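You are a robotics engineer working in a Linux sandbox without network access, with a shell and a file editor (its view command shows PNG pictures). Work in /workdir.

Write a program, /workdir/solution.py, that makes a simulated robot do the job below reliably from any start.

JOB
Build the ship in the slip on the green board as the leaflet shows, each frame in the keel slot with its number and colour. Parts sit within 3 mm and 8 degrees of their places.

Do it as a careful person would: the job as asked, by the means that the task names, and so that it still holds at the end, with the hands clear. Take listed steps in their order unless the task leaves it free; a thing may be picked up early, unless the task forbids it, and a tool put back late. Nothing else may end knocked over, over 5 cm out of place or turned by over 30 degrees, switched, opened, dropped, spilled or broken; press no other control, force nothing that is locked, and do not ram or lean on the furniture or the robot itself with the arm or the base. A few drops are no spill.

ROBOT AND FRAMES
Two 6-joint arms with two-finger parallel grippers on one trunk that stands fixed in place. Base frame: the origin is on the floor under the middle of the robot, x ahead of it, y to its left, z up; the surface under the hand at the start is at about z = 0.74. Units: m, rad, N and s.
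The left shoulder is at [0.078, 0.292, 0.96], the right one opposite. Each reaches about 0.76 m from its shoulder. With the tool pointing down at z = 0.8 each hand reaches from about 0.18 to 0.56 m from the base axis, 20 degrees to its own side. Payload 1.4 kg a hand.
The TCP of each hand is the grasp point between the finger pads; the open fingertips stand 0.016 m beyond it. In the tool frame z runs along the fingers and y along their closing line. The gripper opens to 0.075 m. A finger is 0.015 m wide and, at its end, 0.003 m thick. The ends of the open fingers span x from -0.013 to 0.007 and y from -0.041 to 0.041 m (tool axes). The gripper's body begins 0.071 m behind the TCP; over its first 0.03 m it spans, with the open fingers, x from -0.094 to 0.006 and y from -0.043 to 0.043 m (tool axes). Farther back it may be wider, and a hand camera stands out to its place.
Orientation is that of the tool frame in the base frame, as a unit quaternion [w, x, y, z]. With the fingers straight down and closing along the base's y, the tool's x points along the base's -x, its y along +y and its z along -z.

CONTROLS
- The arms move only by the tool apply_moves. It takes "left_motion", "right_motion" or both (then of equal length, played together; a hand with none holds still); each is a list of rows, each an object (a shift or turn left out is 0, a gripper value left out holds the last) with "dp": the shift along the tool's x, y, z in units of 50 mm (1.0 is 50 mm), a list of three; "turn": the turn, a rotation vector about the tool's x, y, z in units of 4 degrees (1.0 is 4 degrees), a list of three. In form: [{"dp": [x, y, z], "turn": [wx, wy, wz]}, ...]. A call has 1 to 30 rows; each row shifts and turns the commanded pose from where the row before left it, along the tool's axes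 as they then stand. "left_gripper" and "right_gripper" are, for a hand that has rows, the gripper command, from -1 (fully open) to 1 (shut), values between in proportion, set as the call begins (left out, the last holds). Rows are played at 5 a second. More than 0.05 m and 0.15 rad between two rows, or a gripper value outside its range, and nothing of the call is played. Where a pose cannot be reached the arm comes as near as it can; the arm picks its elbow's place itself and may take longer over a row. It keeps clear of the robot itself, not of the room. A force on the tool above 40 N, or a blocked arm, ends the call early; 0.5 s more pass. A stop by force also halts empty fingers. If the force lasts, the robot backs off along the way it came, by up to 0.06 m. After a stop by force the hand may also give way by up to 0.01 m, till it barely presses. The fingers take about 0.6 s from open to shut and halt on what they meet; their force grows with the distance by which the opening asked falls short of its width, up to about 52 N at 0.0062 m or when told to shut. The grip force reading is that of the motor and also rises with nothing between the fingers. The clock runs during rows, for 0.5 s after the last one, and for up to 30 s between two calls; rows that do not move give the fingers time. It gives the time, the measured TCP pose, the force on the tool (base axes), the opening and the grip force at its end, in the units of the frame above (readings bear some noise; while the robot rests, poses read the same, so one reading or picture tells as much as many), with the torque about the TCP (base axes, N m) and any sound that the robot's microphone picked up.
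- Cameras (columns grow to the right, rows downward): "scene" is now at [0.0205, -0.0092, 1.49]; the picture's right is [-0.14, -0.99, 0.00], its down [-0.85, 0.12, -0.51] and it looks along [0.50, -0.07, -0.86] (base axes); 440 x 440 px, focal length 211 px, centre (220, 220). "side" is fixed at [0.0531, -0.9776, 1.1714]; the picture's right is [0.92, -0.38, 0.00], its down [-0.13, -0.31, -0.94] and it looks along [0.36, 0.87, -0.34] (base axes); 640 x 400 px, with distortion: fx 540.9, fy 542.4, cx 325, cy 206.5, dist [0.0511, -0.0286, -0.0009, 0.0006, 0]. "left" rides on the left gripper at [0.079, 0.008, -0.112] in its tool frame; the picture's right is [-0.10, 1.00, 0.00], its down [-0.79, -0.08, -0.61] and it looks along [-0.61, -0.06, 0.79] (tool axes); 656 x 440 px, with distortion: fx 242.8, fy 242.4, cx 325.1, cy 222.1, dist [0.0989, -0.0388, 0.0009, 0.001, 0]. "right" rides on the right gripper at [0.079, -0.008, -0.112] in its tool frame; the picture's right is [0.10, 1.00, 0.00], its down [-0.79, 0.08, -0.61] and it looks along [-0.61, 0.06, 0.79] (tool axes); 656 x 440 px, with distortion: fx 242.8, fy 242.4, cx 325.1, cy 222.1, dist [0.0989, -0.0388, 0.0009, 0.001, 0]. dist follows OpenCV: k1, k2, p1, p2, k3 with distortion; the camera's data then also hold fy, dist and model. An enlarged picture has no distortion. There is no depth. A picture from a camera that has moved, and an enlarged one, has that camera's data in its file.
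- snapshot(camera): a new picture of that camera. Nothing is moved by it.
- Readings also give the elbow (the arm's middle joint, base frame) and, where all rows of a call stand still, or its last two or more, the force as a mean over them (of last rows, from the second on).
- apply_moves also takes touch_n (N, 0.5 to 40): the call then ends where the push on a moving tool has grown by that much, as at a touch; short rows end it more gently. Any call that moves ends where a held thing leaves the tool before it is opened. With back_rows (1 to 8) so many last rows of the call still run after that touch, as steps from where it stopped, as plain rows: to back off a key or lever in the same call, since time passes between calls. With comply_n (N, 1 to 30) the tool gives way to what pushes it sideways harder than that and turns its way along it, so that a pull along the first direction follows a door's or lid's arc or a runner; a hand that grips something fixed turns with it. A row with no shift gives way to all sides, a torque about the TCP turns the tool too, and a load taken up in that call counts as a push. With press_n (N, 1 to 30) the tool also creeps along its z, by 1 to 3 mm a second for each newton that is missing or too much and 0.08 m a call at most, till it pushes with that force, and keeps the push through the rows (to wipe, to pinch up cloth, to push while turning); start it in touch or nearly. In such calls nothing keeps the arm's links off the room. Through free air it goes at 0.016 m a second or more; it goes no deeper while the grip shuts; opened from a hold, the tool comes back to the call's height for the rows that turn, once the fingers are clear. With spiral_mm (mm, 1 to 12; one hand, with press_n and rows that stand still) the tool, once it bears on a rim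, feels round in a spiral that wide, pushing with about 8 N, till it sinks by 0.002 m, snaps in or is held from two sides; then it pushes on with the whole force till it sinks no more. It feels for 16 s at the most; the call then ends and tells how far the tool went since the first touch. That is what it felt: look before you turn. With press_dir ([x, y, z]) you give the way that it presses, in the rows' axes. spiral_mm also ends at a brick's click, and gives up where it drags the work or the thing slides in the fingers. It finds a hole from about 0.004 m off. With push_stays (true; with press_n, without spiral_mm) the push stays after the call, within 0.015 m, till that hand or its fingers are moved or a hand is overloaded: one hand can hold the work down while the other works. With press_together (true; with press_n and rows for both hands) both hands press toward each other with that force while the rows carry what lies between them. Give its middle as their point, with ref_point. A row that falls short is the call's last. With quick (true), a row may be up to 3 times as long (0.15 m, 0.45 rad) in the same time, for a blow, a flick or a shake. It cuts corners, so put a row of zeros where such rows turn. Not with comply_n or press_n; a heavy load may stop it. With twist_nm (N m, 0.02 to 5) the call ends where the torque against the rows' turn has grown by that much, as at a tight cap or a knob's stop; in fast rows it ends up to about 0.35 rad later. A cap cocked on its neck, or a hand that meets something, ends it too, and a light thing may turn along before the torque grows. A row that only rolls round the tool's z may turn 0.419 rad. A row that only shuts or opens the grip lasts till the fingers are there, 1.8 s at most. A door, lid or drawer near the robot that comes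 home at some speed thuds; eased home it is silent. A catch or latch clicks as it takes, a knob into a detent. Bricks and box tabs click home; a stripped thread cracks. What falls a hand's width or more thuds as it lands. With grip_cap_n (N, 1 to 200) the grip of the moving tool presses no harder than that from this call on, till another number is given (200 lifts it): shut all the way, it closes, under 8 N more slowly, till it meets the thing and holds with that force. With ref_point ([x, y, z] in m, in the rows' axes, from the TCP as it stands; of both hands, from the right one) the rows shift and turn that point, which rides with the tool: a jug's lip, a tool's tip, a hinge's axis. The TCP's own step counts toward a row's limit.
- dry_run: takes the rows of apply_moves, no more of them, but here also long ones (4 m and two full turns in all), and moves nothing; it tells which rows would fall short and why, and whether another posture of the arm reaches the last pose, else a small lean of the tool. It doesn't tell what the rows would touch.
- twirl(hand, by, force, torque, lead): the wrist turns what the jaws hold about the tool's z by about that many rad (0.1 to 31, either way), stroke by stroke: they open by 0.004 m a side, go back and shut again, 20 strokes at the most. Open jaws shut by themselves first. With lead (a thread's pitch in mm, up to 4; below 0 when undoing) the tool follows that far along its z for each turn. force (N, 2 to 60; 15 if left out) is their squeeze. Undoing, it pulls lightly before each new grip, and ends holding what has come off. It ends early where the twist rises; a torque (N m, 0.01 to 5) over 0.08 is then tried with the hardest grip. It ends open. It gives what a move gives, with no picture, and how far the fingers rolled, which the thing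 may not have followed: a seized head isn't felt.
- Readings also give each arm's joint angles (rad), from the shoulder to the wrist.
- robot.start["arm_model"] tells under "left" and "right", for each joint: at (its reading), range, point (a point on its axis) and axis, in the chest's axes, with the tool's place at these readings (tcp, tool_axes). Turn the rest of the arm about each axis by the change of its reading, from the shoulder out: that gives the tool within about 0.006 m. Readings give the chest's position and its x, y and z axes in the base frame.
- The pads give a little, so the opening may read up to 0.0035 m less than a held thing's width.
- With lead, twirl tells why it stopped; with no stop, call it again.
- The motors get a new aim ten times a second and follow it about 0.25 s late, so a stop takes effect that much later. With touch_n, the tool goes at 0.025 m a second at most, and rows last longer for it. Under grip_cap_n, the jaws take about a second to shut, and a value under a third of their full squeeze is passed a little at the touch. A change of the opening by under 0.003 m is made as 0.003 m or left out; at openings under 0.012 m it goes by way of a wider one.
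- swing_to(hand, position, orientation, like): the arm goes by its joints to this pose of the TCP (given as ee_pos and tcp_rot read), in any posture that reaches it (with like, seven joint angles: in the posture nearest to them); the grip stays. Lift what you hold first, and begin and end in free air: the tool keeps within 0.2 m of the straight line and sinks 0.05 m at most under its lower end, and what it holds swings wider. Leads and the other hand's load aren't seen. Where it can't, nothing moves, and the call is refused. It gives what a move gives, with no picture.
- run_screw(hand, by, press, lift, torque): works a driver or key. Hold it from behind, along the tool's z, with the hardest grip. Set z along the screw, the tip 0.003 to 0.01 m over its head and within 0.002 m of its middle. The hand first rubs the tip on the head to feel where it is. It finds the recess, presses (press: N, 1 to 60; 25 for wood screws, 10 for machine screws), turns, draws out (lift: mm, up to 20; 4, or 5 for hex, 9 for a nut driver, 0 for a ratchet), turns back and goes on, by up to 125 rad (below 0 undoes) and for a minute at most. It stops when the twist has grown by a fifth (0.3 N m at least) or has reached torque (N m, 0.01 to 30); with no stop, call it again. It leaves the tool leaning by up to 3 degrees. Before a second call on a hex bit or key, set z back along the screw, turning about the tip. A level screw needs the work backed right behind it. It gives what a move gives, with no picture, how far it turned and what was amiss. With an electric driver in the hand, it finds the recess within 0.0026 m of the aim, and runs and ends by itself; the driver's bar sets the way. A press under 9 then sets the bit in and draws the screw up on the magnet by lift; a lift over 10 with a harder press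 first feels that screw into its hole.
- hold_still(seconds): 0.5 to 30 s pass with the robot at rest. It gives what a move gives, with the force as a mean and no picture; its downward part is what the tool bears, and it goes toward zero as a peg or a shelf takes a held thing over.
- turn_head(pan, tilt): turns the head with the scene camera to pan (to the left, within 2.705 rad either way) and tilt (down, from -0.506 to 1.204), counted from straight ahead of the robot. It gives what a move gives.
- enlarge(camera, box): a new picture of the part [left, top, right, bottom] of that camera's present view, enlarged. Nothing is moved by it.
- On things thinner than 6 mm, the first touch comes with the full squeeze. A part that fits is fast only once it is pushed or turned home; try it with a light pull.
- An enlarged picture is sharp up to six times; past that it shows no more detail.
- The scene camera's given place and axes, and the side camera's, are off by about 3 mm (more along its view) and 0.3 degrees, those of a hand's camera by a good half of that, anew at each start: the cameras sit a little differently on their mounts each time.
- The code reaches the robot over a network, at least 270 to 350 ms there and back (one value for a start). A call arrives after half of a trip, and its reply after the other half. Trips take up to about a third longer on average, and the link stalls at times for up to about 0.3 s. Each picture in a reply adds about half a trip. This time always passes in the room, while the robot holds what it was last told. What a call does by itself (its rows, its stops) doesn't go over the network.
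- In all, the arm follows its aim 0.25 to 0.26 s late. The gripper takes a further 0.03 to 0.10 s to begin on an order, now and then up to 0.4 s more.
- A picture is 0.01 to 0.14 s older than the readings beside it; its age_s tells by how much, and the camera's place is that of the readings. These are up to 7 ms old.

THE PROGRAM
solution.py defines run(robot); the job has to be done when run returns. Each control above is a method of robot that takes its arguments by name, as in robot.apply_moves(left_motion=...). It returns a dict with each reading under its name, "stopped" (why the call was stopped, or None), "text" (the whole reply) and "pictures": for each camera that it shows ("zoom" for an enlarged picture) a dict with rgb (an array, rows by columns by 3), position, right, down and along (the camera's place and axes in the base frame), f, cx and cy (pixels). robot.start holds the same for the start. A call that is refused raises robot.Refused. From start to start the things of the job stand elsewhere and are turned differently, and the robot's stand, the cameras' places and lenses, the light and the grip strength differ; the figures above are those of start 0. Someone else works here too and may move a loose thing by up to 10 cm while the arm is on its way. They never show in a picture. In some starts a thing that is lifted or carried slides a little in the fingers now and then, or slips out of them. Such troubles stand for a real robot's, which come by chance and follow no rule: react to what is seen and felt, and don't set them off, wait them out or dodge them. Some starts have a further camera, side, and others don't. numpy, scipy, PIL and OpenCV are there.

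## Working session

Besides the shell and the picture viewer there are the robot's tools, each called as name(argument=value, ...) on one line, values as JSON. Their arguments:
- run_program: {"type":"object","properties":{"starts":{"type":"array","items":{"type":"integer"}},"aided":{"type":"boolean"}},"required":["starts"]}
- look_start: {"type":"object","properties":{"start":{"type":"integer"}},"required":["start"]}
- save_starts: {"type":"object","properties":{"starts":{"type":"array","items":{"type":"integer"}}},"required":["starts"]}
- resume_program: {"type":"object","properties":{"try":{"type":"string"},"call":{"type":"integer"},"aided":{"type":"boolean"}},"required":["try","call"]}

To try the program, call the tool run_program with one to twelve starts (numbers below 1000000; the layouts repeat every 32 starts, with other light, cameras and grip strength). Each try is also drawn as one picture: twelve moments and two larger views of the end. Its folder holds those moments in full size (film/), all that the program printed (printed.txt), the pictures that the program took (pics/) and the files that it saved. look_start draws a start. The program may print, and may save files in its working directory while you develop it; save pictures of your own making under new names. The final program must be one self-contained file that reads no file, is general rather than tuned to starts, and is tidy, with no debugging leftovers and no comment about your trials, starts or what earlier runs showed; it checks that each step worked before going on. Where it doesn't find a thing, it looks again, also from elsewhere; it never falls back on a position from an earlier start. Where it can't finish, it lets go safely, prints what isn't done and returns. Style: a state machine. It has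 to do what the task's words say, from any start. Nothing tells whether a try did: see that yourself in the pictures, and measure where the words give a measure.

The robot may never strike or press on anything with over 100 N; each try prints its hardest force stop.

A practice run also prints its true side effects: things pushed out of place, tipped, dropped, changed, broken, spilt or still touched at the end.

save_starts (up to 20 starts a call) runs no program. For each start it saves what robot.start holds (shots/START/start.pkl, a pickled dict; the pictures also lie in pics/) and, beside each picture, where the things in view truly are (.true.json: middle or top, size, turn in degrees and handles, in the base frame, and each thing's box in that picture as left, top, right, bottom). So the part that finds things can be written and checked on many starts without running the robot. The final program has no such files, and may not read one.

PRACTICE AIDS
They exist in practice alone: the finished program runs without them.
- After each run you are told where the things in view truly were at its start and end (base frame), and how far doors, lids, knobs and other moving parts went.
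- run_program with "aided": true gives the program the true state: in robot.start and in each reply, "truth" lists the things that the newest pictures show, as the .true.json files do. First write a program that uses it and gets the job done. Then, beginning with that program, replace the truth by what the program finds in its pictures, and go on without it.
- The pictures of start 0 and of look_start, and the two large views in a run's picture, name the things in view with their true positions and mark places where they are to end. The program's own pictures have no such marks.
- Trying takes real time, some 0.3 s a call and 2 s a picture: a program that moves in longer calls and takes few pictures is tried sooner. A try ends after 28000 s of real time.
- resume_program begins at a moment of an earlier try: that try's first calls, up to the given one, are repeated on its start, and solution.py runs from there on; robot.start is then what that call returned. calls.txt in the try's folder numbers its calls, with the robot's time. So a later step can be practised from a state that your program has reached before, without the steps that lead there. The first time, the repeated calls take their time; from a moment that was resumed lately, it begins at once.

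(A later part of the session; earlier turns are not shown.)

run_program(starts=[120,98,87,152])

```text
start 120: the program ran to its end; ended at 1698 s after 708 calls; force stops 0; side effects: none; picture: runs/037_start120/film.png
truly, at the start (base frame, m): plywood keel middle [0.28, -0.046, 0.783], turned -90.0 degrees; number one frame middle [0.32, 0.319, 0.773], turned -90.0 degrees; number two frame middle [0.46, 0.273, 0.773], turned -90.0 degrees; number three frame middle [0.32, 0.227, 0.773], turned -90.0 degrees; number four frame middle [0.46, 0.365, 0.773], turned -90.0 degrees; number five frame middle [0.32, 0.365, 0.773], turned -90.0 degrees; number six frame middle [0.46, 0.227, 0.773], turned -90.0 degrees; number seven frame middle [0.32, 0.273, 0.773], turned -90.0 degrees; number eight frame middle [0.46, 0.319, 0.773], turned -90.0 degrees; number nine frame middle [0.46, 0.181, 0.773], turned -90.0 degrees; aft deck middle [0.552, -0.415, 0.755], turned 150.0 degrees; fore deck middle [0.38, -0.348, 0.755], turned -90.0 degrees; white deckhouse middle [0.231, -0.269, 0.759], turned -173.0 degrees; cargo grating middle [0.279, -0.383, 0.755], turned -147.0 degrees; brass capstan middle [0.49, -0.194, 0.756], turned -32.0 degrees; water cask middle [0.56, 0.118, 0.747], turned -52.0 degrees
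truly, at the end (base frame, m): plywood keel middle [0.42, -0.052, 0.797], turned -90.0 degrees; number one frame middle [0.421, 0.084, 0.803], turned -90.0 degrees; number two frame middle [0.421, 0.054, 0.803], turned -90.0 degrees; number three frame middle [0.421, 0.024, 0.803], turned -90.0 degrees; number four frame middle [0.421, -0.006, 0.803], turned -90.0 degrees; number five frame middle [0.421, -0.036, 0.803], turned -90.0 degrees; number six frame middle [0.42, -0.066, 0.803], turned -90.0 degrees; number seven frame middle [0.42, -0.096, 0.803], turned -90.0 degrees; number eight frame middle [0.42, -0.126, 0.803], turned -90.0 degrees; number nine frame middle [0.42, -0.156, 0.803], turned -90.0 degrees; aft deck middle [0.421, 0.044, 0.831], turned -90.0 degrees; fore deck middle [0.421, -0.112, 0.831], turned -90.0 degrees; white deckhouse middle [0.421, 0.051, 0.839], turned -90.0 degrees; cargo grating middle [0.42, -0.082, 0.835], turned -90.0 degrees; brass capstan middle [0.49, -0.194, 0.756], turned -32.0 degrees; water cask middle [0.562, 0.118, 0.747], turned -75.0 degrees
work_in: the near cask does not go in
work_in: the near cask does not go in
choose: no grip brings the near cask to its place
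choose: no grip brings the near cask to its place
choose: no grip brings the near cask to its place
choose: no grip brings the near cask to its place
choose: no grip brings the near cask to its place
Not done: near cask, capstan, aft mast, fore mast

start 98: the program ran to its end; ended at 1686 s after 735 calls; force stops 0; side effects: none; picture: runs/037_start98/film.png
truly, at the start (base frame, m): plywood keel middle [0.38, -0.096, 0.783], turned -90.0 degrees; number one frame middle [0.42, 0.269, 0.773], turned -90.0 degrees; number two frame middle [0.56, 0.223, 0.773], turned -90.0 degrees; number three frame middle [0.42, 0.177, 0.773], turned -90.0 degrees; number four frame middle [0.56, 0.315, 0.773], turned -90.0 degrees; number five frame middle [0.42, 0.315, 0.773], turned -90.0 degrees; number six frame middle [0.56, 0.177, 0.773], turned -90.0 degrees; number seven frame middle [0.42, 0.223, 0.773], turned -90.0 degrees; number eight frame middle [0.56, 0.269, 0.773], turned -90.0 degrees; number nine frame middle [0.56, 0.131, 0.773], turned -90.0 degrees; aft deck middle [0.612, -0.388, 0.755], turned -88.0 degrees; fore deck middle [0.422, -0.369, 0.755], turned -16.0 degrees; white deckhouse middle [0.429, -0.138, 0.759], turned -124.0 degrees; cargo grating middle [0.429, -0.266, 0.755], turned -62.0 degrees; brass capstan middle [0.398, -0.501, 0.756], turned -179.0 degrees; water cask middle [0.631, -0.152, 0.755], turned 68.0 degrees
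truly, at the end (base frame, m): plywood keel middle [0.52, -0.101, 0.797], turned -90.0 degrees; number one frame middle [0.521, 0.035, 0.803], turned -90.0 degrees; number two frame middle [0.52, 0.005, 0.803], turned -90.0 degrees; number three frame middle [0.52, -0.025, 0.803], turned -90.0 degrees; number four frame middle [0.52, -0.055, 0.803], turned -93.0 degrees; number five frame middle [0.52, -0.085, 0.803], turned -87.0 degrees; number six frame middle [0.52, -0.115, 0.803], turned -90.0 degrees; number seven frame middle [0.52, -0.145, 0.803], turned -90.0 degrees; number eight frame middle [0.52, -0.174, 0.803], turned -90.0 degrees; number nine frame middle [0.52, -0.205, 0.803], turned -90.0 degrees; aft deck middle [0.521, -0.006, 0.831], turned -90.0 degrees; fore deck middle [0.52, -0.161, 0.831], turned -90.0 degrees; white deckhouse middle [0.52, 0.001, 0.839], turned -90.0 degrees; cargo grating middle [0.52, -0.131, 0.835], turned -90.0 degrees; brass capstan middle [0.519, -0.196, 0.836], turned -127.0 degrees; water cask middle [0.545, -0.059, 0.835], turned -147.0 degrees
line_up: row 17 steps farther than a row can; nothing moved
carry: the right arm cannot reach that far
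inspect: the aft mast leans by 3.5 mm
The ship is built.

start 87: the program ran to its end; ended at 1448 s after 621 calls; force stops 0; side effects: none; picture: runs/037_start87/film.png
truly, at the start (base frame, m): plywood keel middle [0.33, 0.004, 0.783], turned -90.0 degrees; number one frame middle [0.37, 0.369, 0.773], turned -90.0 degrees; number two frame middle [0.51, 0.323, 0.773], turned -90.0 degrees; number three frame middle [0.37, 0.277, 0.773], turned -90.0 degrees; number four frame middle [0.51, 0.415, 0.773], turned -90.0 degrees; number five frame middle [0.37, 0.415, 0.773], turned -90.0 degrees; number six frame middle [0.51, 0.277, 0.773], turned -90.0 degrees; number seven frame middle [0.37, 0.323, 0.773], turned -90.0 degrees; number eight frame middle [0.51, 0.369, 0.773], turned -90.0 degrees; number nine frame middle [0.51, 0.231, 0.773], turned -90.0 degrees; aft deck middle [0.604, -0.336, 0.755], turned -174.0 degrees; fore deck middle [0.448, -0.309, 0.755], turned -90.0 degrees; white deckhouse middle [0.286, -0.139, 0.759], turned 84.0 degrees; cargo grating middle [0.257, -0.237, 0.754], turned -146.0 degrees; brass capstan middle [0.324, -0.439, 0.748], turned -6.0 degrees; water cask middle [0.421, -0.2, 0.755], turned 157.0 degrees
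truly, at the end (base frame, m): plywood keel middle [0.47, -0.001, 0.797], turned -90.0 degrees; number one frame middle [0.471, 0.135, 0.803], turned -90.0 degrees; number two frame middle [0.47, 0.105, 0.803], turned -90.0 degrees; number three frame middle [0.47, 0.075, 0.803], turned -90.0 degrees; number four frame middle [0.47, 0.045, 0.803], turned -90.0 degrees; number five frame middle [0.47, 0.015, 0.803], turned -90.0 degrees; number six frame middle [0.47, -0.015, 0.803], turned -90.0 degrees; number seven frame middle [0.47, -0.045, 0.803], turned -90.0 degrees; number eight frame middle [0.471, -0.075, 0.803], turned -90.0 degrees; number nine frame middle [0.47, -0.105, 0.803], turned -90.0 degrees; aft deck middle [0.471, 0.094, 0.831], turned -90.0 degrees; fore deck middle [0.47, -0.062, 0.831], turned -90.0 degrees; white deckhouse middle [0.471, 0.101, 0.839], turned 90.0 degrees; cargo grating middle [0.47, -0.031, 0.835], turned -180.0 degrees; brass capstan middle [0.47, -0.098, 0.836], turned 169.0 degrees; water cask middle [0.496, 0.041, 0.835], turned -178.0 degrees
The ship is built.

start 152: the program ran to its end; ended at 1731 s after 714 calls; force stops 0; side effects: none; picture: runs/037_start152/film.png
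truly, at the start (base frame, m): plywood keel middle [0.28, -0.046, 0.783], turned -90.0 degrees; number one frame middle [0.32, 0.319, 0.773], turned -90.0 degrees; number two frame middle [0.46, 0.273, 0.773], turned -90.0 degrees; number three frame middle [0.32, 0.227, 0.773], turned -90.0 degrees; number four frame middle [0.46, 0.365, 0.773], turned -90.0 degrees; number five frame middle [0.32, 0.365, 0.773], turned -90.0 degrees; number six frame middle [0.46, 0.227, 0.773], turned -90.0 degrees; number seven frame middle [0.32, 0.273, 0.773], turned -90.0 degrees; number eight frame middle [0.46, 0.319, 0.773], turned -90.0 degrees; number nine frame middle [0.46, 0.181, 0.773], turned -90.0 degrees; aft deck middle [0.552, -0.415, 0.755], turned 150.0 degrees; fore deck middle [0.38, -0.348, 0.755], turned -90.0 degrees; white deckhouse middle [0.231, -0.269, 0.759], turned -173.0 degrees; cargo grating middle [0.279, -0.383, 0.755], turned -147.0 degrees; brass capstan middle [0.49, -0.194, 0.756], turned -32.0 degrees; water cask middle [0.56, 0.118, 0.747], turned -52.0 degrees
truly, at the end (base frame, m): plywood keel middle [0.42, -0.051, 0.797], turned -90.0 degrees; number one frame middle [0.42, 0.085, 0.803], turned -90.0 degrees; number two frame middle [0.42, 0.055, 0.803], turned -90.0 degrees; number three frame middle [0.42, 0.025, 0.803], turned -90.0 degrees; number four frame middle [0.42, -0.005, 0.803], turned -90.0 degrees; number five frame middle [0.42, -0.035, 0.803], turned -90.0 degrees; number six frame middle [0.42, -0.065, 0.803], turned -90.0 degrees; number seven frame middle [0.42, -0.095, 0.803], turned -90.0 degrees; number eight frame middle [0.42, -0.125, 0.803], turned -90.0 degrees; number nine frame middle [0.42,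 -0.155, 0.803], turned -90.0 degrees; aft deck middle [0.42, 0.045, 0.831], turned -90.0 degrees; fore deck middle [0.42, -0.111, 0.831], turned -90.0 degrees; white deckhouse middle [0.42, 0.051, 0.839], turned -90.0 degrees; cargo grating middle [0.419, -0.081, 0.835], turned -90.0 degrees; brass capstan middle [0.42, -0.147, 0.836], turned -110.0 degrees; water cask middle [0.395, -0.008, 0.835], turned 28.0 degrees
The ship is built.
```

```bash
cd /workdir && grep -n "cask" runs/037_start120/log.txt | grep -v "^[0-9]*:   f" | cut -c1-200 | head -90; grep -n "EXC" -B6 runs/037_start98/log.txt | cut -c1-220
```

```text
3:   missing ['aft deck 0.96', 'far cask 1.19', 'near cask 0.00', 'capstan 1.19']
16:[25 t=62 real=128 cpu=35] comb far cask
19:[28 t=69 real=139 cpu=37] choose far cask
20:[28 t=69 real=139 cpu=37] comb near cask
23:[31 t=77 real=153 cpu=40] choose near cask
24:[31 t=77 real=153 cpu=40] comb near cask
27:[34 t=82 real=168 cpu=44] choose near cask
28:[34 t=82 real=168 cpu=44] comb near cask
31:[37 t=90 real=182 cpu=47] choose near cask
32:[37 t=90 real=182 cpu=47] comb near cask
34:[38 t=100 real=191 cpu=47] calibrate near cask
38:[44 t=114 real=209 cpu=50] choose near cask
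39:[44 t=114 real=209 cpu=50] comb near cask
42:[47 t=120 real=220 cpu=53] choose near cask
43:[47 t=120 real=220 cpu=53] comb near cask
46:[50 t=128 real=235 cpu=56] choose near cask
47:[50 t=128 real=235 cpu=56] comb near cask
50:[53 t=134 real=250 cpu=60] choose near cask
51:[53 t=134 real=250 cpu=60] comb near cask
54:[58 t=151 real=272 cpu=64] choose near cask
55:[58 t=151 real=272 cpu=64] comb near cask
58:[61 t=158 real=285 cpu=67] choose near cask
59:[61 t=158 real=285 cpu=67] comb near cask
62:[65 t=174 real=304 cpu=71] choose near cask
63:[65 t=174 real=304 cpu=71] comb near cask
66:[69 t=190 real=324 cpu=76] choose near cask
71:   plan near cask left cost 38.0 spot [0.  5.2 9.5] lean -53 to board/slip [-97.8 112.2   1.8]
72:[73 t=234 real=451 cpu=157] approach near cask
74:[76 t=240 real=457 cpu=158] grasp near cask
78:[82 t=256 real=472 cpu=159] carry near cask
81:[85 t=262 real=483 cpu=160] line_up near cask
84:[87 t=269 real=492 cpu=160] work_in near cask
164:   EXC Trouble('the near cask does not go in')
165:[167 t=471 real=780 cpu=174] recover near cask
167:[168 t=475 real=785 cpu=174] carry near cask
170:[171 t=477 real=790 cpu=176] line_up near cask
177:[177 t=494 real=810 cpu=177] work_in near cask
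257:   EXC Trouble('the near cask does not go in')
258:[258 t=699 real=1210 cpu=190] recover near cask
260:[259 t=703 real=1215 cpu=190] set_down near cask
261:[259 t=703 real=1216 cpu=191] carry near cask
264:[262 t=710 real=1226 cpu=192] line_up near cask
271:[268 t=727 real=1243 cpu=192] work_in near cask
278:[274 t=734 real=1253 cpu=193] release near cask
279:[277 t=741 real=1258 cpu=193] check near cask
281:[278 t=741 real=1259 cpu=193] choose near cask
664:   plan far cask left cost 6.1 spot [ 0.   0.  16.5] lean 21 to aft deck [ 25. -53.   4.]
665:[674 t=1613 real=2630 cpu=373] approach far cask
667:[677 t=1619 real=2637 cpu=375] grasp far cask
671:[682 t=1632 real=2649 cpu=376] carry far cask
674:[685 t=1637 real=2660 cpu=379] line_up far cask
679:[689 t=1652 real=2677 cpu=381] work_in far cask
684:[693 t=1657 real=2691 cpu=382] release far cask
685:[696 t=1664 real=2704 cpu=382] check far cask
687:[697 t=1664 real=2706 cpu=383] choose far cask
688:   EXC Trouble('no grip brings the near cask to its place')
689:[697 t=1664 real=2707 cpu=384] recover near cask
690:[699 t=1671 real=2711 cpu=384] choose near cask
691:   EXC Trouble('no grip brings the near cask to its place')
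692:[699 t=1671 real=2712 cpu=385] recover near cask
693:[701 t=1677 real=2716 cpu=385] choose near cask
694:   EXC Trouble('no grip brings the near cask to its place')
695:[701 t=1677 real=2717 cpu=386] recover near cask
696:[703 t=1682 real=2720 cpu=386] choose near cask
697:   EXC Trouble('no grip brings the near cask to its place')
698:[703 t=1682 real=2721 cpu=387] recover near cask
699:[705 t=1687 real=2725 cpu=387] choose near cask
700:   EXC Trouble('no grip brings the near cask to its place')
701:[705 t=1687 real=2726 cpu=388] recover near cask
702:[707 t=1692 real=2729 cpu=388] choose near cask
703:[707 t=1692 real=2729 cpu=388] finish near cask
554-   f255 v1 tool[2.6 0.5 3.5][ 0.   0.4 -0.2] st 0.30/503 | cam 0.41/190 [1.2 0.  0. ][0. 0. 0.] | keel 0.11/17 [-0.1  0.  -0. ][-0.  -2.8  0. ] | aft deck 0.14/51 [-0.1  0.1 -0. ][-0.   0.2 -0. ] | near cask 0.68/131
555-   f256 v2 tool[1.5 1.2 2.7][ 1.1 -1.6  0.1] st 0.67/2232 | cam 0.58/209 [0.2 0.1 0. ][0. 0. 0.] | keel 0.58/12 [0.2 0.2 0.3][ 0.  -2.6  0. ] | aft deck 0.22/62 [-0.1  0.  -0. ][ 0.  -0.3 -0. ] | near cask 0.65/132 [
556-      gate 8.5 f256 [-47.1 -22.3 -30.2] r[ 8.6 -9.1 -0. ] aim [-0.9 -0.5] d [ -1.2  -6.2 -11.8] F [-2.7 -0.6  4.5] w 12.4
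557-   f257 v1 tool[-1.2 -0.8  0.4][-0.  -0.2  0. ] st 0.12/537 | cam 0.08/231 [0.3 0.  0. ][ 0.  0. -0.] | keel 0.22/20 [0.1 0.  0.1][ 0.   0.2 -0. ] | aft deck 0.19/69 [ 0.1 -0.4 -0. ][0.  0.5 0.1] | near cask 0.62/109
558-   f258 v2 tool[-4.5 -1.9  0.6][ 0.1 -0.3  0.6] st 0.68/2281 | cam 0.56/256 [0.1 0.  0. ][ 0.  0. -0.] | keel 0.50/20 [-0.1  0.3  0.2][0.  2.2 0. ] | aft deck 0.68/85 [-0.1  0.4 -0. ][ 0.  -0.2  0. ] | near cask 0.53
559-      gate 8.5 f258 [-30.4 -16.9 -23. ] r[3.7 1.2 0.2] aim [-0.9 -0.5] d [7.2 4.8 1.2] F [-4.7 -2.8  0.6] w 12.1
560:   EXC Refused('row 17 steps farther than a row can; nothing moved')
561-[593 t=1362 real=2334 cpu=325] recover near cask
562-[594 t=1370 real=2346 cpu=325] carry near cask
563:   EXC Trouble('the right arm cannot reach that far')
```

```bash
cd /workdir && sed -n '66,100p;160,166p;256,283p' runs/037_start120/log.txt | cut -c1-250
```

```text
[69 t=190 real=324 cpu=76] choose near cask
[69 t=190 real=324 cpu=76] comb capstan
   f019 v2 tool[ 0.1  0.1 -0.2][ 0.  -0.1  0. ] st 0.79/1024 | cam 0.75/156 [-0.  -0.4  0. ][ 0.   0.  -0.1]
   merit 2.15 [ 491.8 -193.7  756. ] tilt 0
[72 t=198 real=336 cpu=79] choose capstan
   plan near cask left cost 38.0 spot [0.  5.2 9.5] lean -53 to board/slip [-97.8 112.2   1.8]
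[73 t=234 real=451 cpu=157] approach near cask
   f020 v2 tool[ 0.1  0.  -0.4][ 0.  -0.2 -0. ] st 0.84/324 | near cask 0.56/176 [ 0.4 -1.5 -3. ][-0.1 -0.4 -0. ]
[76 t=240 real=457 cpu=158] grasp near cask
   f021 v1 tool[-0.6 -1.2  0.4][ 0.  -0.1 -0.1] st 0.87/153 | near cask 0.58/141 [-0.3  0.8  0.7][0.1 0.8 0. ]
   f022 v1 tool[0.9 0.1 0.3][-0.  0.  0.] st 0.96/72 | near cask 0.67/147 [ 0.1  0.5 -0.1][0.9 0.2 0. ]
   f023 v1 tool[0. 0. 0.][-0. -0.  0.] st 0.96/72 | near cask 0.65/149 [ 0.   0.4 -0.1][0.8 0.5 0. ]
[82 t=256 real=472 cpu=159] carry near cask
   f024 v2 tool[-0.1 -0.  -0. ][ 0.  0. -0.] st 0.70/1193 | cam 0.57/108 [-0.1 -0.3  0. ][0.  0.  0.1] | near cask 0.80/158 [-0.3  1.8  0.7][5.1 0.9 0. ]
   f025 v1 tool[-0.   0.1  0.1][ 0.1 -0.1  0.1] st 0.71/312 | cam 0.58/108 [-0.1  0.   0. ][ 0.  0. -0.] | near cask 0.80/161 [-0.4  2.   1. ][5.2 1.2 0. ]
[85 t=262 real=483 cpu=160] line_up near cask
   f026 v1 tool[-0.3 -0.   0.2][-0.  -0.1  0.1] st 0.68/284 | cam 0.55/83 [-0.  0.  0.][ 0.  0. -0.] | near cask 0.76/166 [-0.   0.2  0.3][ 0.1  0.  -0. ]
      gate 6 f026 [-1.2  0.8  6.7] r[ 0.5 -0.2 -0.1] aim [-0.8  0.6] d [ 0.4  0.  -0.5] F [-0.5 -0.2  1.4] w 12.6
[87 t=269 real=492 cpu=160] work_in near cask
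   f027 v1 tool[ 1.1  0.3 -0.4][ 0.   0.  -0.1] st 0.68/291 | cam 0.54/88 [-0.  0.  0.][ 0.  0. -0.] | near cask 0.74/163 [-0.   0.2  0.2][ 0.1  0.  -0. ]
      gate -2 f027 [-0.6  0.6  7.6] r[-0.1  0.2  0.2] aim [-0.8  0.6] d [-2.1  0.7 -8.7] F [-1.9  0.9  7.1] w 12.6
   f028 v1 tool[ 0.1  0.  -0.3][-0.  0. -0.] st 0.68/289 | cam 0.53/91 [-0.  0.  0.][ 0.  0. -0.] | near cask 0.79/163 [-0.   0.2  0.3][ 0.2  0.  -0. ]
      gate -2 f028 [-0.6  0.7  8.1] r[-0.   0.1  0.2] aim [-0.8  0.6] d [-3.   2.3 -9.7] F [-0.7  0.2  9.8] w 12.6
   f029 v1 tool[-0.1  0.2  0.1][ 0.  -0.  -0.1] st 0.68/292 | cam 0.53/88 [-0.1  0.   0. ][ 0.  0. -0.] | near cask 0.77/154 [0.  0.1 0.2][ 0.1 -0.   0. ]
      gate -2 f029 [-0.5  0.4  8. ] r[-0.1  0.4  0.1] aim [-0.6  0.3] d [ -0.3   0.  -10.2] F [-2.   1.   9.5] w 12.6
   f030 v1 tool[0.2 0.  0.1][-0.1 -0.   0.1] st 0.68/295 | cam 0.57/90 [-0.1  0.   0. ][ 0.  0. -0.] | near cask 0.80/161 [0.  0.2 0.2][ 0.2 -0.  -0. ]
      gate -2 f030 [-0.4  0.5  8.4] r[-0.3  0.4  0.2] aim [-0.6  0.3] d [ -3.1   1.9 -10.2] F [ 0.4 -0.3  7.4] w 12.6
   f031 v1 tool[ 0.3 -0.2  0. ][0.1 0.  0. ] st 0.69/299 | cam 0.56/91 [-0.  0.  0.][ 0.  0. -0.] | near cask 0.77/157 [0.  0.2 0.2][ 0.3  0.  -0. ]
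      gate -2 f031 [ 0.  -0.8  8.7] r[-0.3  0.5  0.2] aim [-0.5  0.2] d [ -0.5   0.7 -10.5] F [-3.   0.7 10.7] w 12.6
   f032 v1 tool[ 0.1 -0.1  0.1][ 0.  -0.  -0.1] st 0.69/298 | cam 0.57/93 [-0.  0.  0.][ 0.  0. -0.] | near cask 0.78/163 [-0.   0.2  0.2][0.2 0.  0. ]
      gate -2 f032 [ 0.4 -0.9  9.5] r[-0.7  0.3  0.4] aim [-0.5  0.2] d [ -3.8   3.  -11.4] F [ 1.1 -0.2  7.8] w 12.6
   f033 v1 tool[-0.9  0.1 -0.6][-0.  0.  0.] st 0.69/292 | cam 0.54/91 [-0.  0.  0.][ 0.  0. -0.] | near cask 0.80/155 [-0.   0.1  0.2][ 0.2  0.  -0. ]
      gate -2 f033 [1.3 0.5 8.6] r[-0.2  0.3  0.3] aim [-0.7  0.7] d [ -1.5   1.  -10.8] F [-2.8  1.3  8.8] w 12.6
   f034 v1 tool[0.6 0.2 0.1][0. 0. 0.] st 0.68/284 | cam 0.54/84 [-0.  0.  0.][ 0.  0. -0.] | near cask 0.80/155 [-0.   0.2  0.2][ 0.3 -0.  -0. ]
      gate -2 f034 [-0.8 -0.7  7.8] r[0.1 0.5 0.3] aim [-1.4  0.5] d [-1.1  1.  -9.5] F [-3.   0.7 10.2] w 12.6
      gate -2 f064 [-0.7  1.3 10.4] r[-0.6  0.5  0.6] aim [-1.6  1. ] d [ -3.7   1.6 -12.2] F [-1.9  0.   9.7] w 12.3
   f065 v1 tool[-0.1  0.3  0. ][-0.   0.  -0.1] st 0.68/289 | cam 0.56/88 [-0.  0.  0.][ 0.  0. -0.] | near cask 0.77/157 [-0.1  0.2  0.2][0.7 0.3 0. ]
      gate -2 f065 [-1.6  0.7  9.5] r[-0.5  1.3  0.2] aim [-2.   0.2] d [ -0.9  -0.3 -11.7] F [-1.5  0.8 10.1] w 12.3
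   f066 v1 tool[0.2 0.1 0. ][-0.  0. -0.] st 0.68/293 | cam 0.55/90 [0.1 0.  0. ][0. 0. 0.] | near cask 0.79/157 [-0.   0.2  0.2][ 0.6  0.3 -0. ]
   EXC Trouble('the near cask does not go in')
[167 t=471 real=780 cpu=174] recover near cask
      gate -2 f066 [-1.6  0.7 10.4] r[-0.9  1.2  0.3] aim [-2.   0.2] d [ -3.7   1.5 -12.2] F [1.8 0.1 8.1] w 12.3
   f111 v1 tool[ 0.1  0.1 -0.1][-0.1  0.   0.1] st 0.70/306 | cam 0.58/99 [0. 0. 0.][0. 0. 0.] | near cask 0.81/157 [-0.   0.1  0.2][ 0.8  0.4 -0. ]
   EXC Trouble('the near cask does not go in')
[258 t=699 real=1210 cpu=190] recover near cask
      gate -2 f111 [ 0.3  0.4 12.6] r[-0.9  1.3  0.6] aim [0.3 0.6] d [ -0.4   0.1 -14.4] F [-2.3  2.6 13.9] w 12.2
[259 t=703 real=1215 cpu=190] set_down near cask
[259 t=703 real=1216 cpu=191] carry near cask
   f112 v2 tool[-0.   0.  -0.3][ 0.  -0.3 -0. ] st 0.84/326 | near cask 0.70/160 [-0.1 -0.2 -0.5][ 1.   0.7 -0. ]
   f113 v1 tool[ 0.7  0.3 -1.9][ 0.  -0.5 -0. ] st 0.92/107 | near cask 0.72/156 [-0.2 -0.1 -0.4][ 1.1  0.9 -0. ]
[262 t=710 real=1226 cpu=192] line_up near cask
   f114 v1 tool[ 0.9  0.4 -0.7][-0.  -0.3  0.1] st 0.83/119 | near cask 0.62/160 [ 0.  -0.2 -0.4][0.1 0.1 0. ]
      gate 6 f114 [-0.2  2.   4. ] r[0.7 0.2 0.2] aim [-0.9  0.3] d [-0.9 -0.9  1.5] F [ 2.  -1.9  1.2] w 12.2
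   f115 v1 tool[-0.3 -2.4  0.1][-0.  -0.3 -0.1] st 0.93/116 | near cask 0.69/163 [ 0.  -0.1 -0.3][-0.   0.1 -0. ]
      gate 6 f115 [ 1.8 -2.4  5.2] r[ 0.6 -0.   0.1] aim [-0.9  0.3] d [-1.5  0.3  0.8] F [0.1 0.2 0.9] w 12.2
   f116 v1 tool[ 0.2 -0.7  0.3][-0.  -0.3  0.1] st 0.95/120 | near cask 0.57/151 [-0.1 -0.1 -0.2][-0.   0.2 -0. ]
      gate 6 f116 [-0.8 -0.7  3.3] r[ 0.3  0.2 -0.2] aim [-0.9  0.3] d [-0.1  0.3  1.7] F [-5.1  2.   0.9] w 12.2
[268 t=727 real=1243 cpu=192] work_in near cask
   f117 v1 tool[-0.4 -0.2 -0.3][ 0.1 -0.1 -0.1] st 0.95/119 | near cask 0.59/158 [-0.  -0.  -0.3][0.1 0.1 0. ]
      gate -2 f117 [-0.1 -0.9  2.3] r[ 0.8 -0.   0. ] aim [-0.9  0.3] d [-1.9  1.5 -3.7] F [-0.5 -0.1  5.4] w 12.1
   f118 v1 tool[0.2 0.2 0.2][-0. -0.  0.] st 0.95/120 | near cask 0.60/151 [-0.  -0.1 -0.3][ 0.1 -0.   0. ]
      gate -2 f118 [-0.  -0.9  2.4] r[ 0.9 -0.2  0.2] aim [-0.9  0.3] d [-4.1  2.6 -5.2] F [-0.1  0.   3.4] w 12.1
   f119 v1 tool[-0.3 -0.  -0. ][ 0.  -0.1  0. ] st 0.96/117 | near cask 0.59/153 [ 0.   0.  -0.2][0.2 0.1 0. ]
      gate -2 f119 [-0.  -0.9  2.5] r[ 1.3 -0.1  0.5] aim [-0.9  0.3] d [-5.3  2.8 -7.5] F [-1.7 -0.4  5.1] w 12.1
[274 t=734 real=1253 cpu=193] release near cask
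[277 t=741 real=1258 cpu=193] check near cask
   f120 v1 tool[1.1 0.6 0.1][-0. -0.  0.] st 0.94/114 | near cask 0.55/180 [ 0.3 -0.5 -1.6][-0.  -3.1 -0. ]
[278 t=741 real=1259 cpu=193] choose near cask
   plan keel left cost 1.5 spot [ 0.  0. 49.] lean 14 to board/slip [ 0.  0. 14.]
[278 t=741 real=1261 cpu=196] approach keel
```

```bash
cd /workdir && grep -n "plan near cask" runs/037_start98/log.txt runs/037_start152/log.txt; sed -n '535,600p' runs/037_start98/log.txt | cut -c1-250
```

```text
runs/037_start98/log.txt:46:   plan near cask right cost 35.6 spot [ 0.   3.8 10. ] lean -50 to board/slip [-190.  -246.9    1.8]
runs/037_start98/log.txt:539:   plan near cask right cost 3.7 spot [ 0.   0.  16.5] lean 21 to aft deck [-25. -53.   4.]
runs/037_start98/log.txt:579:   plan near cask right cost 4.3 spot [ 0.   0.  16.5] lean 21 to aft deck [-25. -53.   4.]
runs/037_start152/log.txt:71:   plan near cask left cost 65.8 spot [0.  5.  8.3] lean -60 to board/slip [-85.   25.    7.2]
runs/037_start152/log.txt:547:   plan near cask left cost 24.5 spot [-0.   3.8 13.4] lean -42 to aft deck [-25. -53.   4.]
[564 t=1280 real=2065 cpu=306] release far cask
[567 t=1287 real=2081 cpu=306] check far cask
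   f246 v1 tool[ 0.8  0.2 -0.3][0.1 0.1 0.1] st 0.77/485 | keel 0.69/49 [0.1 0.  0. ][0.  1.8 0. ] | aft deck 0.83/271 [ 0.1 -0.3  0.1][-0.  -0.2 -0.1] | far cask 0.87/170 [-0.1 -0.1  0.2][-0.3 -0.2 -0. ]
[568 t=1287 real=2082 cpu=307] choose far cask
   plan near cask right cost 3.7 spot [ 0.   0.  16.5] lean 21 to aft deck [-25. -53.   4.]
[568 t=1287 real=2083 cpu=307] approach near cask
   f247 v2 tool[ 0.1  0.  -0.3][ 0.1 -0.   0. ] st 0.85/554 | near cask 0.39/198 [ 0.9  1.1 -0.4][-0.3 -0.6 -0. ]
[571 t=1294 real=2091 cpu=309] grasp near cask
   f248 v1 tool[ 0.6 -0.  -0.1][-0.  -0.1  0.1] st 0.82/159 | near cask 0.39/198 [ 0.7  0.7 -0.2][-0.4 -1.2  0. ]
   f249 v1 tool[-1.5  0.8  0.2][0.  0.1 0.1] st 0.84/154 | near cask 0.44/140 [-3.1 -3.6  0.5][-11.5   6.5   0. ]
   f250 v1 tool[-0.1  0.1  0. ][ 0.   0.1 -0. ] st 0.84/153 | near cask 0.05/135 [-3.7 -7.  -3. ][-15.    4.2   0. ]
[576 t=1306 real=2103 cpu=310] carry near cask
   f251 v2 tool[ 0.1 -0.2 -0.2][-0. -0. -0.] st 0.69/2682 | cam 0.58/160 [-0.3 -0.   0. ][ 0.   0.  -0.1] | keel 0.51/41 [-0.  -0.2  0.1][ 0.   2.3 -0. ] | aft deck 0.78/300 [-0.  -0.1  0. ][-0.  -0.5  0. ] | near cask 0.62/126 [-0.1 -1.5 -0.8][-5.2 
   f252 v1 tool[-0.1  0.4 -0.2][0.1 0.  0.1] st 0.68/927 | cam 0.58/154 [0.  0.2 0. ][0. 0. 0.] | keel 0.58/38 [ 0.1  0.1 -0.1][-0.   2.2 -0. ] | aft deck 0.77/303 [-0.1 -0.3  0.2][-0.  -0.5 -0. ] | near cask 0.65/119 [-1.2 -4.9 -5.7][-4.9  0.   0. ]
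[580 t=1317 real=2121 cpu=314] line_up near cask
   f253 v1 tool[ 1.3  1.5 -0.4][-0.4  0.5 -0. ] st 0.24/611 | cam 0.43/203 [-0.6  0.3  0. ][ 0.  0. -0.] | keel 0.26/17 [0.  0.2 0. ][-0.   0.3  0. ] | aft deck 0.07/75 [-0. -0. -0.][-0.  -0.4 -0. ] | near cask 0.64/105 [ 0.  -0.1 -0.1][-0.4 -0.  -0.
   BEARINGS [-4.2 -2.2  9.1]
   f254 v2 tool[ 2.4 -0.4 -3.7][0.4 0.2 0.4] st 0.49/2357 | cam 0.50/186 [-0. -0.  0.][0. 0. 0.] | keel 0.00/10 [-0.2 -0.2 -0.3][0.  0.9 0. ] | aft deck 0.07/81 [ 0. -0. -0.][ 0.   0.2 -0. ] | near cask 0.65/107 [-0.  -0.2 -0.1][-0.5  0.1 -0. ]
      gate 8.5 f254 [-51.  -21.8 -35.4] r[ 6.6 -7.6 -0.1] aim [-0.9 -0.5] d [-14.6 -14.6 -49.9] F [-1.7  0.2 19.4] w 12.4
   f255 v1 tool[2.6 0.5 3.5][ 0.   0.4 -0.2] st 0.30/503 | cam 0.41/190 [1.2 0.  0. ][0. 0. 0.] | keel 0.11/17 [-0.1  0.  -0. ][-0.  -2.8  0. ] | aft deck 0.14/51 [-0.1  0.1 -0. ][-0.   0.2 -0. ] | near cask 0.68/131 [ 0.  -0.1 -0.1][-0.4 -0.  -0. ]
   f256 v2 tool[1.5 1.2 2.7][ 1.1 -1.6  0.1] st 0.67/2232 | cam 0.58/209 [0.2 0.1 0. ][0. 0. 0.] | keel 0.58/12 [0.2 0.2 0.3][ 0.  -2.6  0. ] | aft deck 0.22/62 [-0.1  0.  -0. ][ 0.  -0.3 -0. ] | near cask 0.65/132 [-0.  -0.2 -0.1][-0.6  0.  -0. ]
      gate 8.5 f256 [-47.1 -22.3 -30.2] r[ 8.6 -9.1 -0. ] aim [-0.9 -0.5] d [ -1.2  -6.2 -11.8] F [-2.7 -0.6  4.5] w 12.4
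   f257 v1 tool[-1.2 -0.8  0.4][-0.  -0.2  0. ] st 0.12/537 | cam 0.08/231 [0.3 0.  0. ][ 0.  0. -0.] | keel 0.22/20 [0.1 0.  0.1][ 0.   0.2 -0. ] | aft deck 0.19/69 [ 0.1 -0.4 -0. ][0.  0.5 0.1] | near cask 0.62/109 [ 0.  -0.1 -0.1][-0.4  0.2 -0. ]
   f258 v2 tool[-4.5 -1.9  0.6][ 0.1 -0.3  0.6] st 0.68/2281 | cam 0.56/256 [0.1 0.  0. ][ 0.  0. -0.] | keel 0.50/20 [-0.1  0.3  0.2][0.  2.2 0. ] | aft deck 0.68/85 [-0.1  0.4 -0. ][ 0.  -0.2  0. ] | near cask 0.53/130 [ 0.  -0.1 -0.1][-0.4  0.2 -0
      gate 8.5 f258 [-30.4 -16.9 -23. ] r[3.7 1.2 0.2] aim [-0.9 -0.5] d [7.2 4.8 1.2] F [-4.7 -2.8  0.6] w 12.1
   EXC Refused('row 17 steps farther than a row can; nothing moved')
[593 t=1362 real=2334 cpu=325] recover near cask
[594 t=1370 real=2346 cpu=325] carry near cask
   EXC Trouble('the right arm cannot reach that far')
[594 t=1370 real=2346 cpu=325] recover near cask
[595 t=1373 real=2355 cpu=325] set_down near cask
[595 t=1373 real=2356 cpu=327] carry near cask
   f259 v2 tool[-0.2 -0.1 -0.5][ 0.1  0.  -0.1] st 0.71/1235 | near cask 0.84/132 [ 0.  -0.1 -0. ][-0.8  0.9 -0. ]
   f260 v1 tool[-0.  -0.1  0. ][-0.1  0.  -0. ] st 0.84/298 | near cask 0.83/139 [ 0.  -0.1 -0.1][-0.7  0.9  0. ]
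[599 t=1382 real=2382 cpu=329] line_up near cask
   f261 v1 tool[-0.3 -0.4  0.5][ 0.  -0.1  0.1] st 0.87/278 | near cask 0.83/136 [-0.   0.1  0. ][ 0.1  0.1 -0. ]
      gate 6 f261 [-0.9 -0.5  5.1] r[ 0.1  0.2 -0.1] aim [-0.9 -0.5] d [-0.3 -0.3  0.3] F [ 2.4  0.8 -0.6] w 12.1
[601 t=1389 real=2391 cpu=330] work_in near cask
   f262 v1 tool[-0.   0.4 -0.1][-0.  0.  0.] st 0.86/273 | near cask 0.83/134 [0.  0.1 0.1][ 0.   0.1 -0. ]
      gate -2 f262 [-0.6 -0.4 -0.4] r[-0.1  0.1 -0.1] aim [-0.9 -0.5] d [-1.3 -0.7 -1.4] F [-0.2  0.1  2.5] w 12.1
[603 t=1392 real=2396 cpu=330] release near cask
[606 t=1399 real=2402 cpu=330] check near cask
   f263 v1 tool[0.1 0.2 0. ][-0.  -0.  -0.1] st 0.85/294 | near cask 0.90/179 [-0.7  0.4  0. ][ 0.  -0.1  0. ]
[607 t=1399 real=2403 cpu=331] choose near cask
   plan near cask right cost 4.3 spot [ 0.   0.  16.5] lean 21 to aft deck [-25. -53.   4.]
[607 t=1399 real=2403 cpu=331] approach near cask
   f264 v2 tool[-0.   0.1 -0.2][ 0. -0. -0.] st 0.64/1519 | cam 0.59/37 [ 0. -0.  0.][0. 0. 0.] | near cask 0.94/195 [-0.  0.  0.][0.  0.1 0. ]
[610 t=1405 real=2411 cpu=333] grasp near cask
   f265 v1 tool[-0.2  1.2  0.4][-0.   0.1 -0.3] st 0.66/399 | cam 0.61/21 [-0.  0.  0.][ 0.  0. -0.] | near cask 0.90/197 [-0. -0. -0.][-0.  0.  0.]
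   f266 v1 tool[ 0.5 -1.1 -0. ][0.1 0.1 0.2] st 0.72/557 | cam 0.61/85 [-0.   0.1  0. ][ 0.  0. -0.] | near cask 0.84/147 [ 0.3 -0.  -0.2][ 0.2  0.1 -0. ]
   f267 v1 tool[ 0.   0.  -0.1][0. 0. 0.] st 0.72/557 | cam 0.61/87 [0.  0.1 0. ][ 0.  0. -0.] | near cask 0.84/146 [ 0.3  0.  -0.2][ 0.3  0.1 -0. ]
[615 t=1418 real=2424 cpu=335] carry near cask
   f268 v2 tool[-0.2  0.2 -0.1][ 0.   0.1 -0. ] st 0.68/2610 | cam 0.62/76 [-0.3 -0.1  0. ][ 0.  0. -0.] | keel 0.58/48 [0.1 0.4 0.2][0.  0.2 0. ] | aft deck 0.77/338 [ 0.   0.4 -0.2][ 0.  -0.4  0.3] | near cask 0.77/128 [ 0.4  0.1 -0.4][0.3 0.3 0. ]
   f269 v1 tool[ 0.1 -0.  -0.2][ 0. -0. -0.] st 0.71/931 | cam 0.62/77 [0.2 0.  0. ][0.  0.  0.1] | keel 0.60/49 [0.1 0.5 0.1][0.  0.1 0. ] | aft deck 0.77/341 [-0.1  0.2  0.1][ 0.  -0.3  0.2] | near cask 0.78/129 [ 2.2  0.3 -2.1][ 0.1  1.5 -0. ]
[618 t=1423 real=2435 cpu=339] line_up near cask
   f270 v1 tool[0.1 1.8 0.1][-0.2  0.  -0.1] st 0.68/927 | cam 0.61/100 [ 0.1 -0.2  0. ][0. 0. 0.] | keel 0.45/45 [0.1 0.3 0.2][ 0.   0.2 -0. ] | aft deck 0.77/335 [-0.2  0.3  0.1][ 0.  -0.4  0.3] | near cask 0.74/139 [-0.1 -0.1  0.1][-0.2 -0.1  0. ]
      gate 8.5 f270 [-2.8  1.3  6.2] r[-0.   0.5 -0.1] aim [-0.9 -0.5] d [ 0.4 -0.1  1.5] F [ 1.1  1.1 -0.3] w 12.4
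   f271 v1 tool[-0.1  0.2 -0.1][ 0.1  0.  -0.1] st 0.69/895 | cam 0.61/84 [-0. -0.  0.][ 0.  0. -0.] | keel 0.46/47 [0.1 0.4 0.1][ 0.   0.2 -0. ] | aft deck 0.79/331 [-0.1  0.3  0. ][ 0.1 -0.5  0.3] | near cask 0.70/140 [-0.  -0.1 -0.1][-0.1  0.2  0.
      gate 8.5 f271 [-1.2 -0.1  8.6] r[-0.   0.3 -0. ] aim [-0.9 -0.5] d [ 0.2 -0.1 -0.1] F [-0.2  0.6  0.1] w 12.4
[622 t=1438 real=2455 cpu=341] work_in near cask
   f272 v1 tool[-0.2 -0.1 -0. ][ 0.  -0.1  0. ] st 0.67/856 | cam 0.59/81 [-0.  0.  0.][0. 0. 0.] | keel 0.62/47 [0.1 0.5 0.2][ 0.   0.1 -0. ] | aft deck 0.76/341 [ 0.1  0.3 -0.1][ 0.  -0.4  0.2] | near cask 0.76/123 [-0.2 -0.   0.2][ 0.  -0.1  0. ]
      gate 0 f272 [ 0.1 -0.3  2.3] r[ 0.1 -0.4  0. ] aim [-0.9 -0.5] d [-1.  -0.3 -1.9] F [-0.1 -0.1  0.3] w 12.4
   f273 v1 tool[ 0.2 -0.   0. ][-0.   0.   0.1] st 0.65/826 | cam 0.56/86 [0.1 0.2 0. ][0. 0. 0.] | keel 0.52/48 [0.2 0.4 0.2][ 0.  -0.4 -0. ] | aft deck 0.77/320 [ 0.1 -0.2  0.1][ 0.  -1.2  0.3] | near cask 0.78/120 [-0.2 -0.   0.2][-0.  -0.1  0. ]
      gate -2 f273 [ 0.3  0.  -0.2] r[ 0.8  0.8 -0. ] aim [-0.9 -0.5] d [-1.  -0.3 -1.5] F [-0.9 -0.5 -0.1] w 12.4
[626 t=1445 real=2472 cpu=343] release near cask
[629 t=1452 real=2490 cpu=343] check near cask
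```

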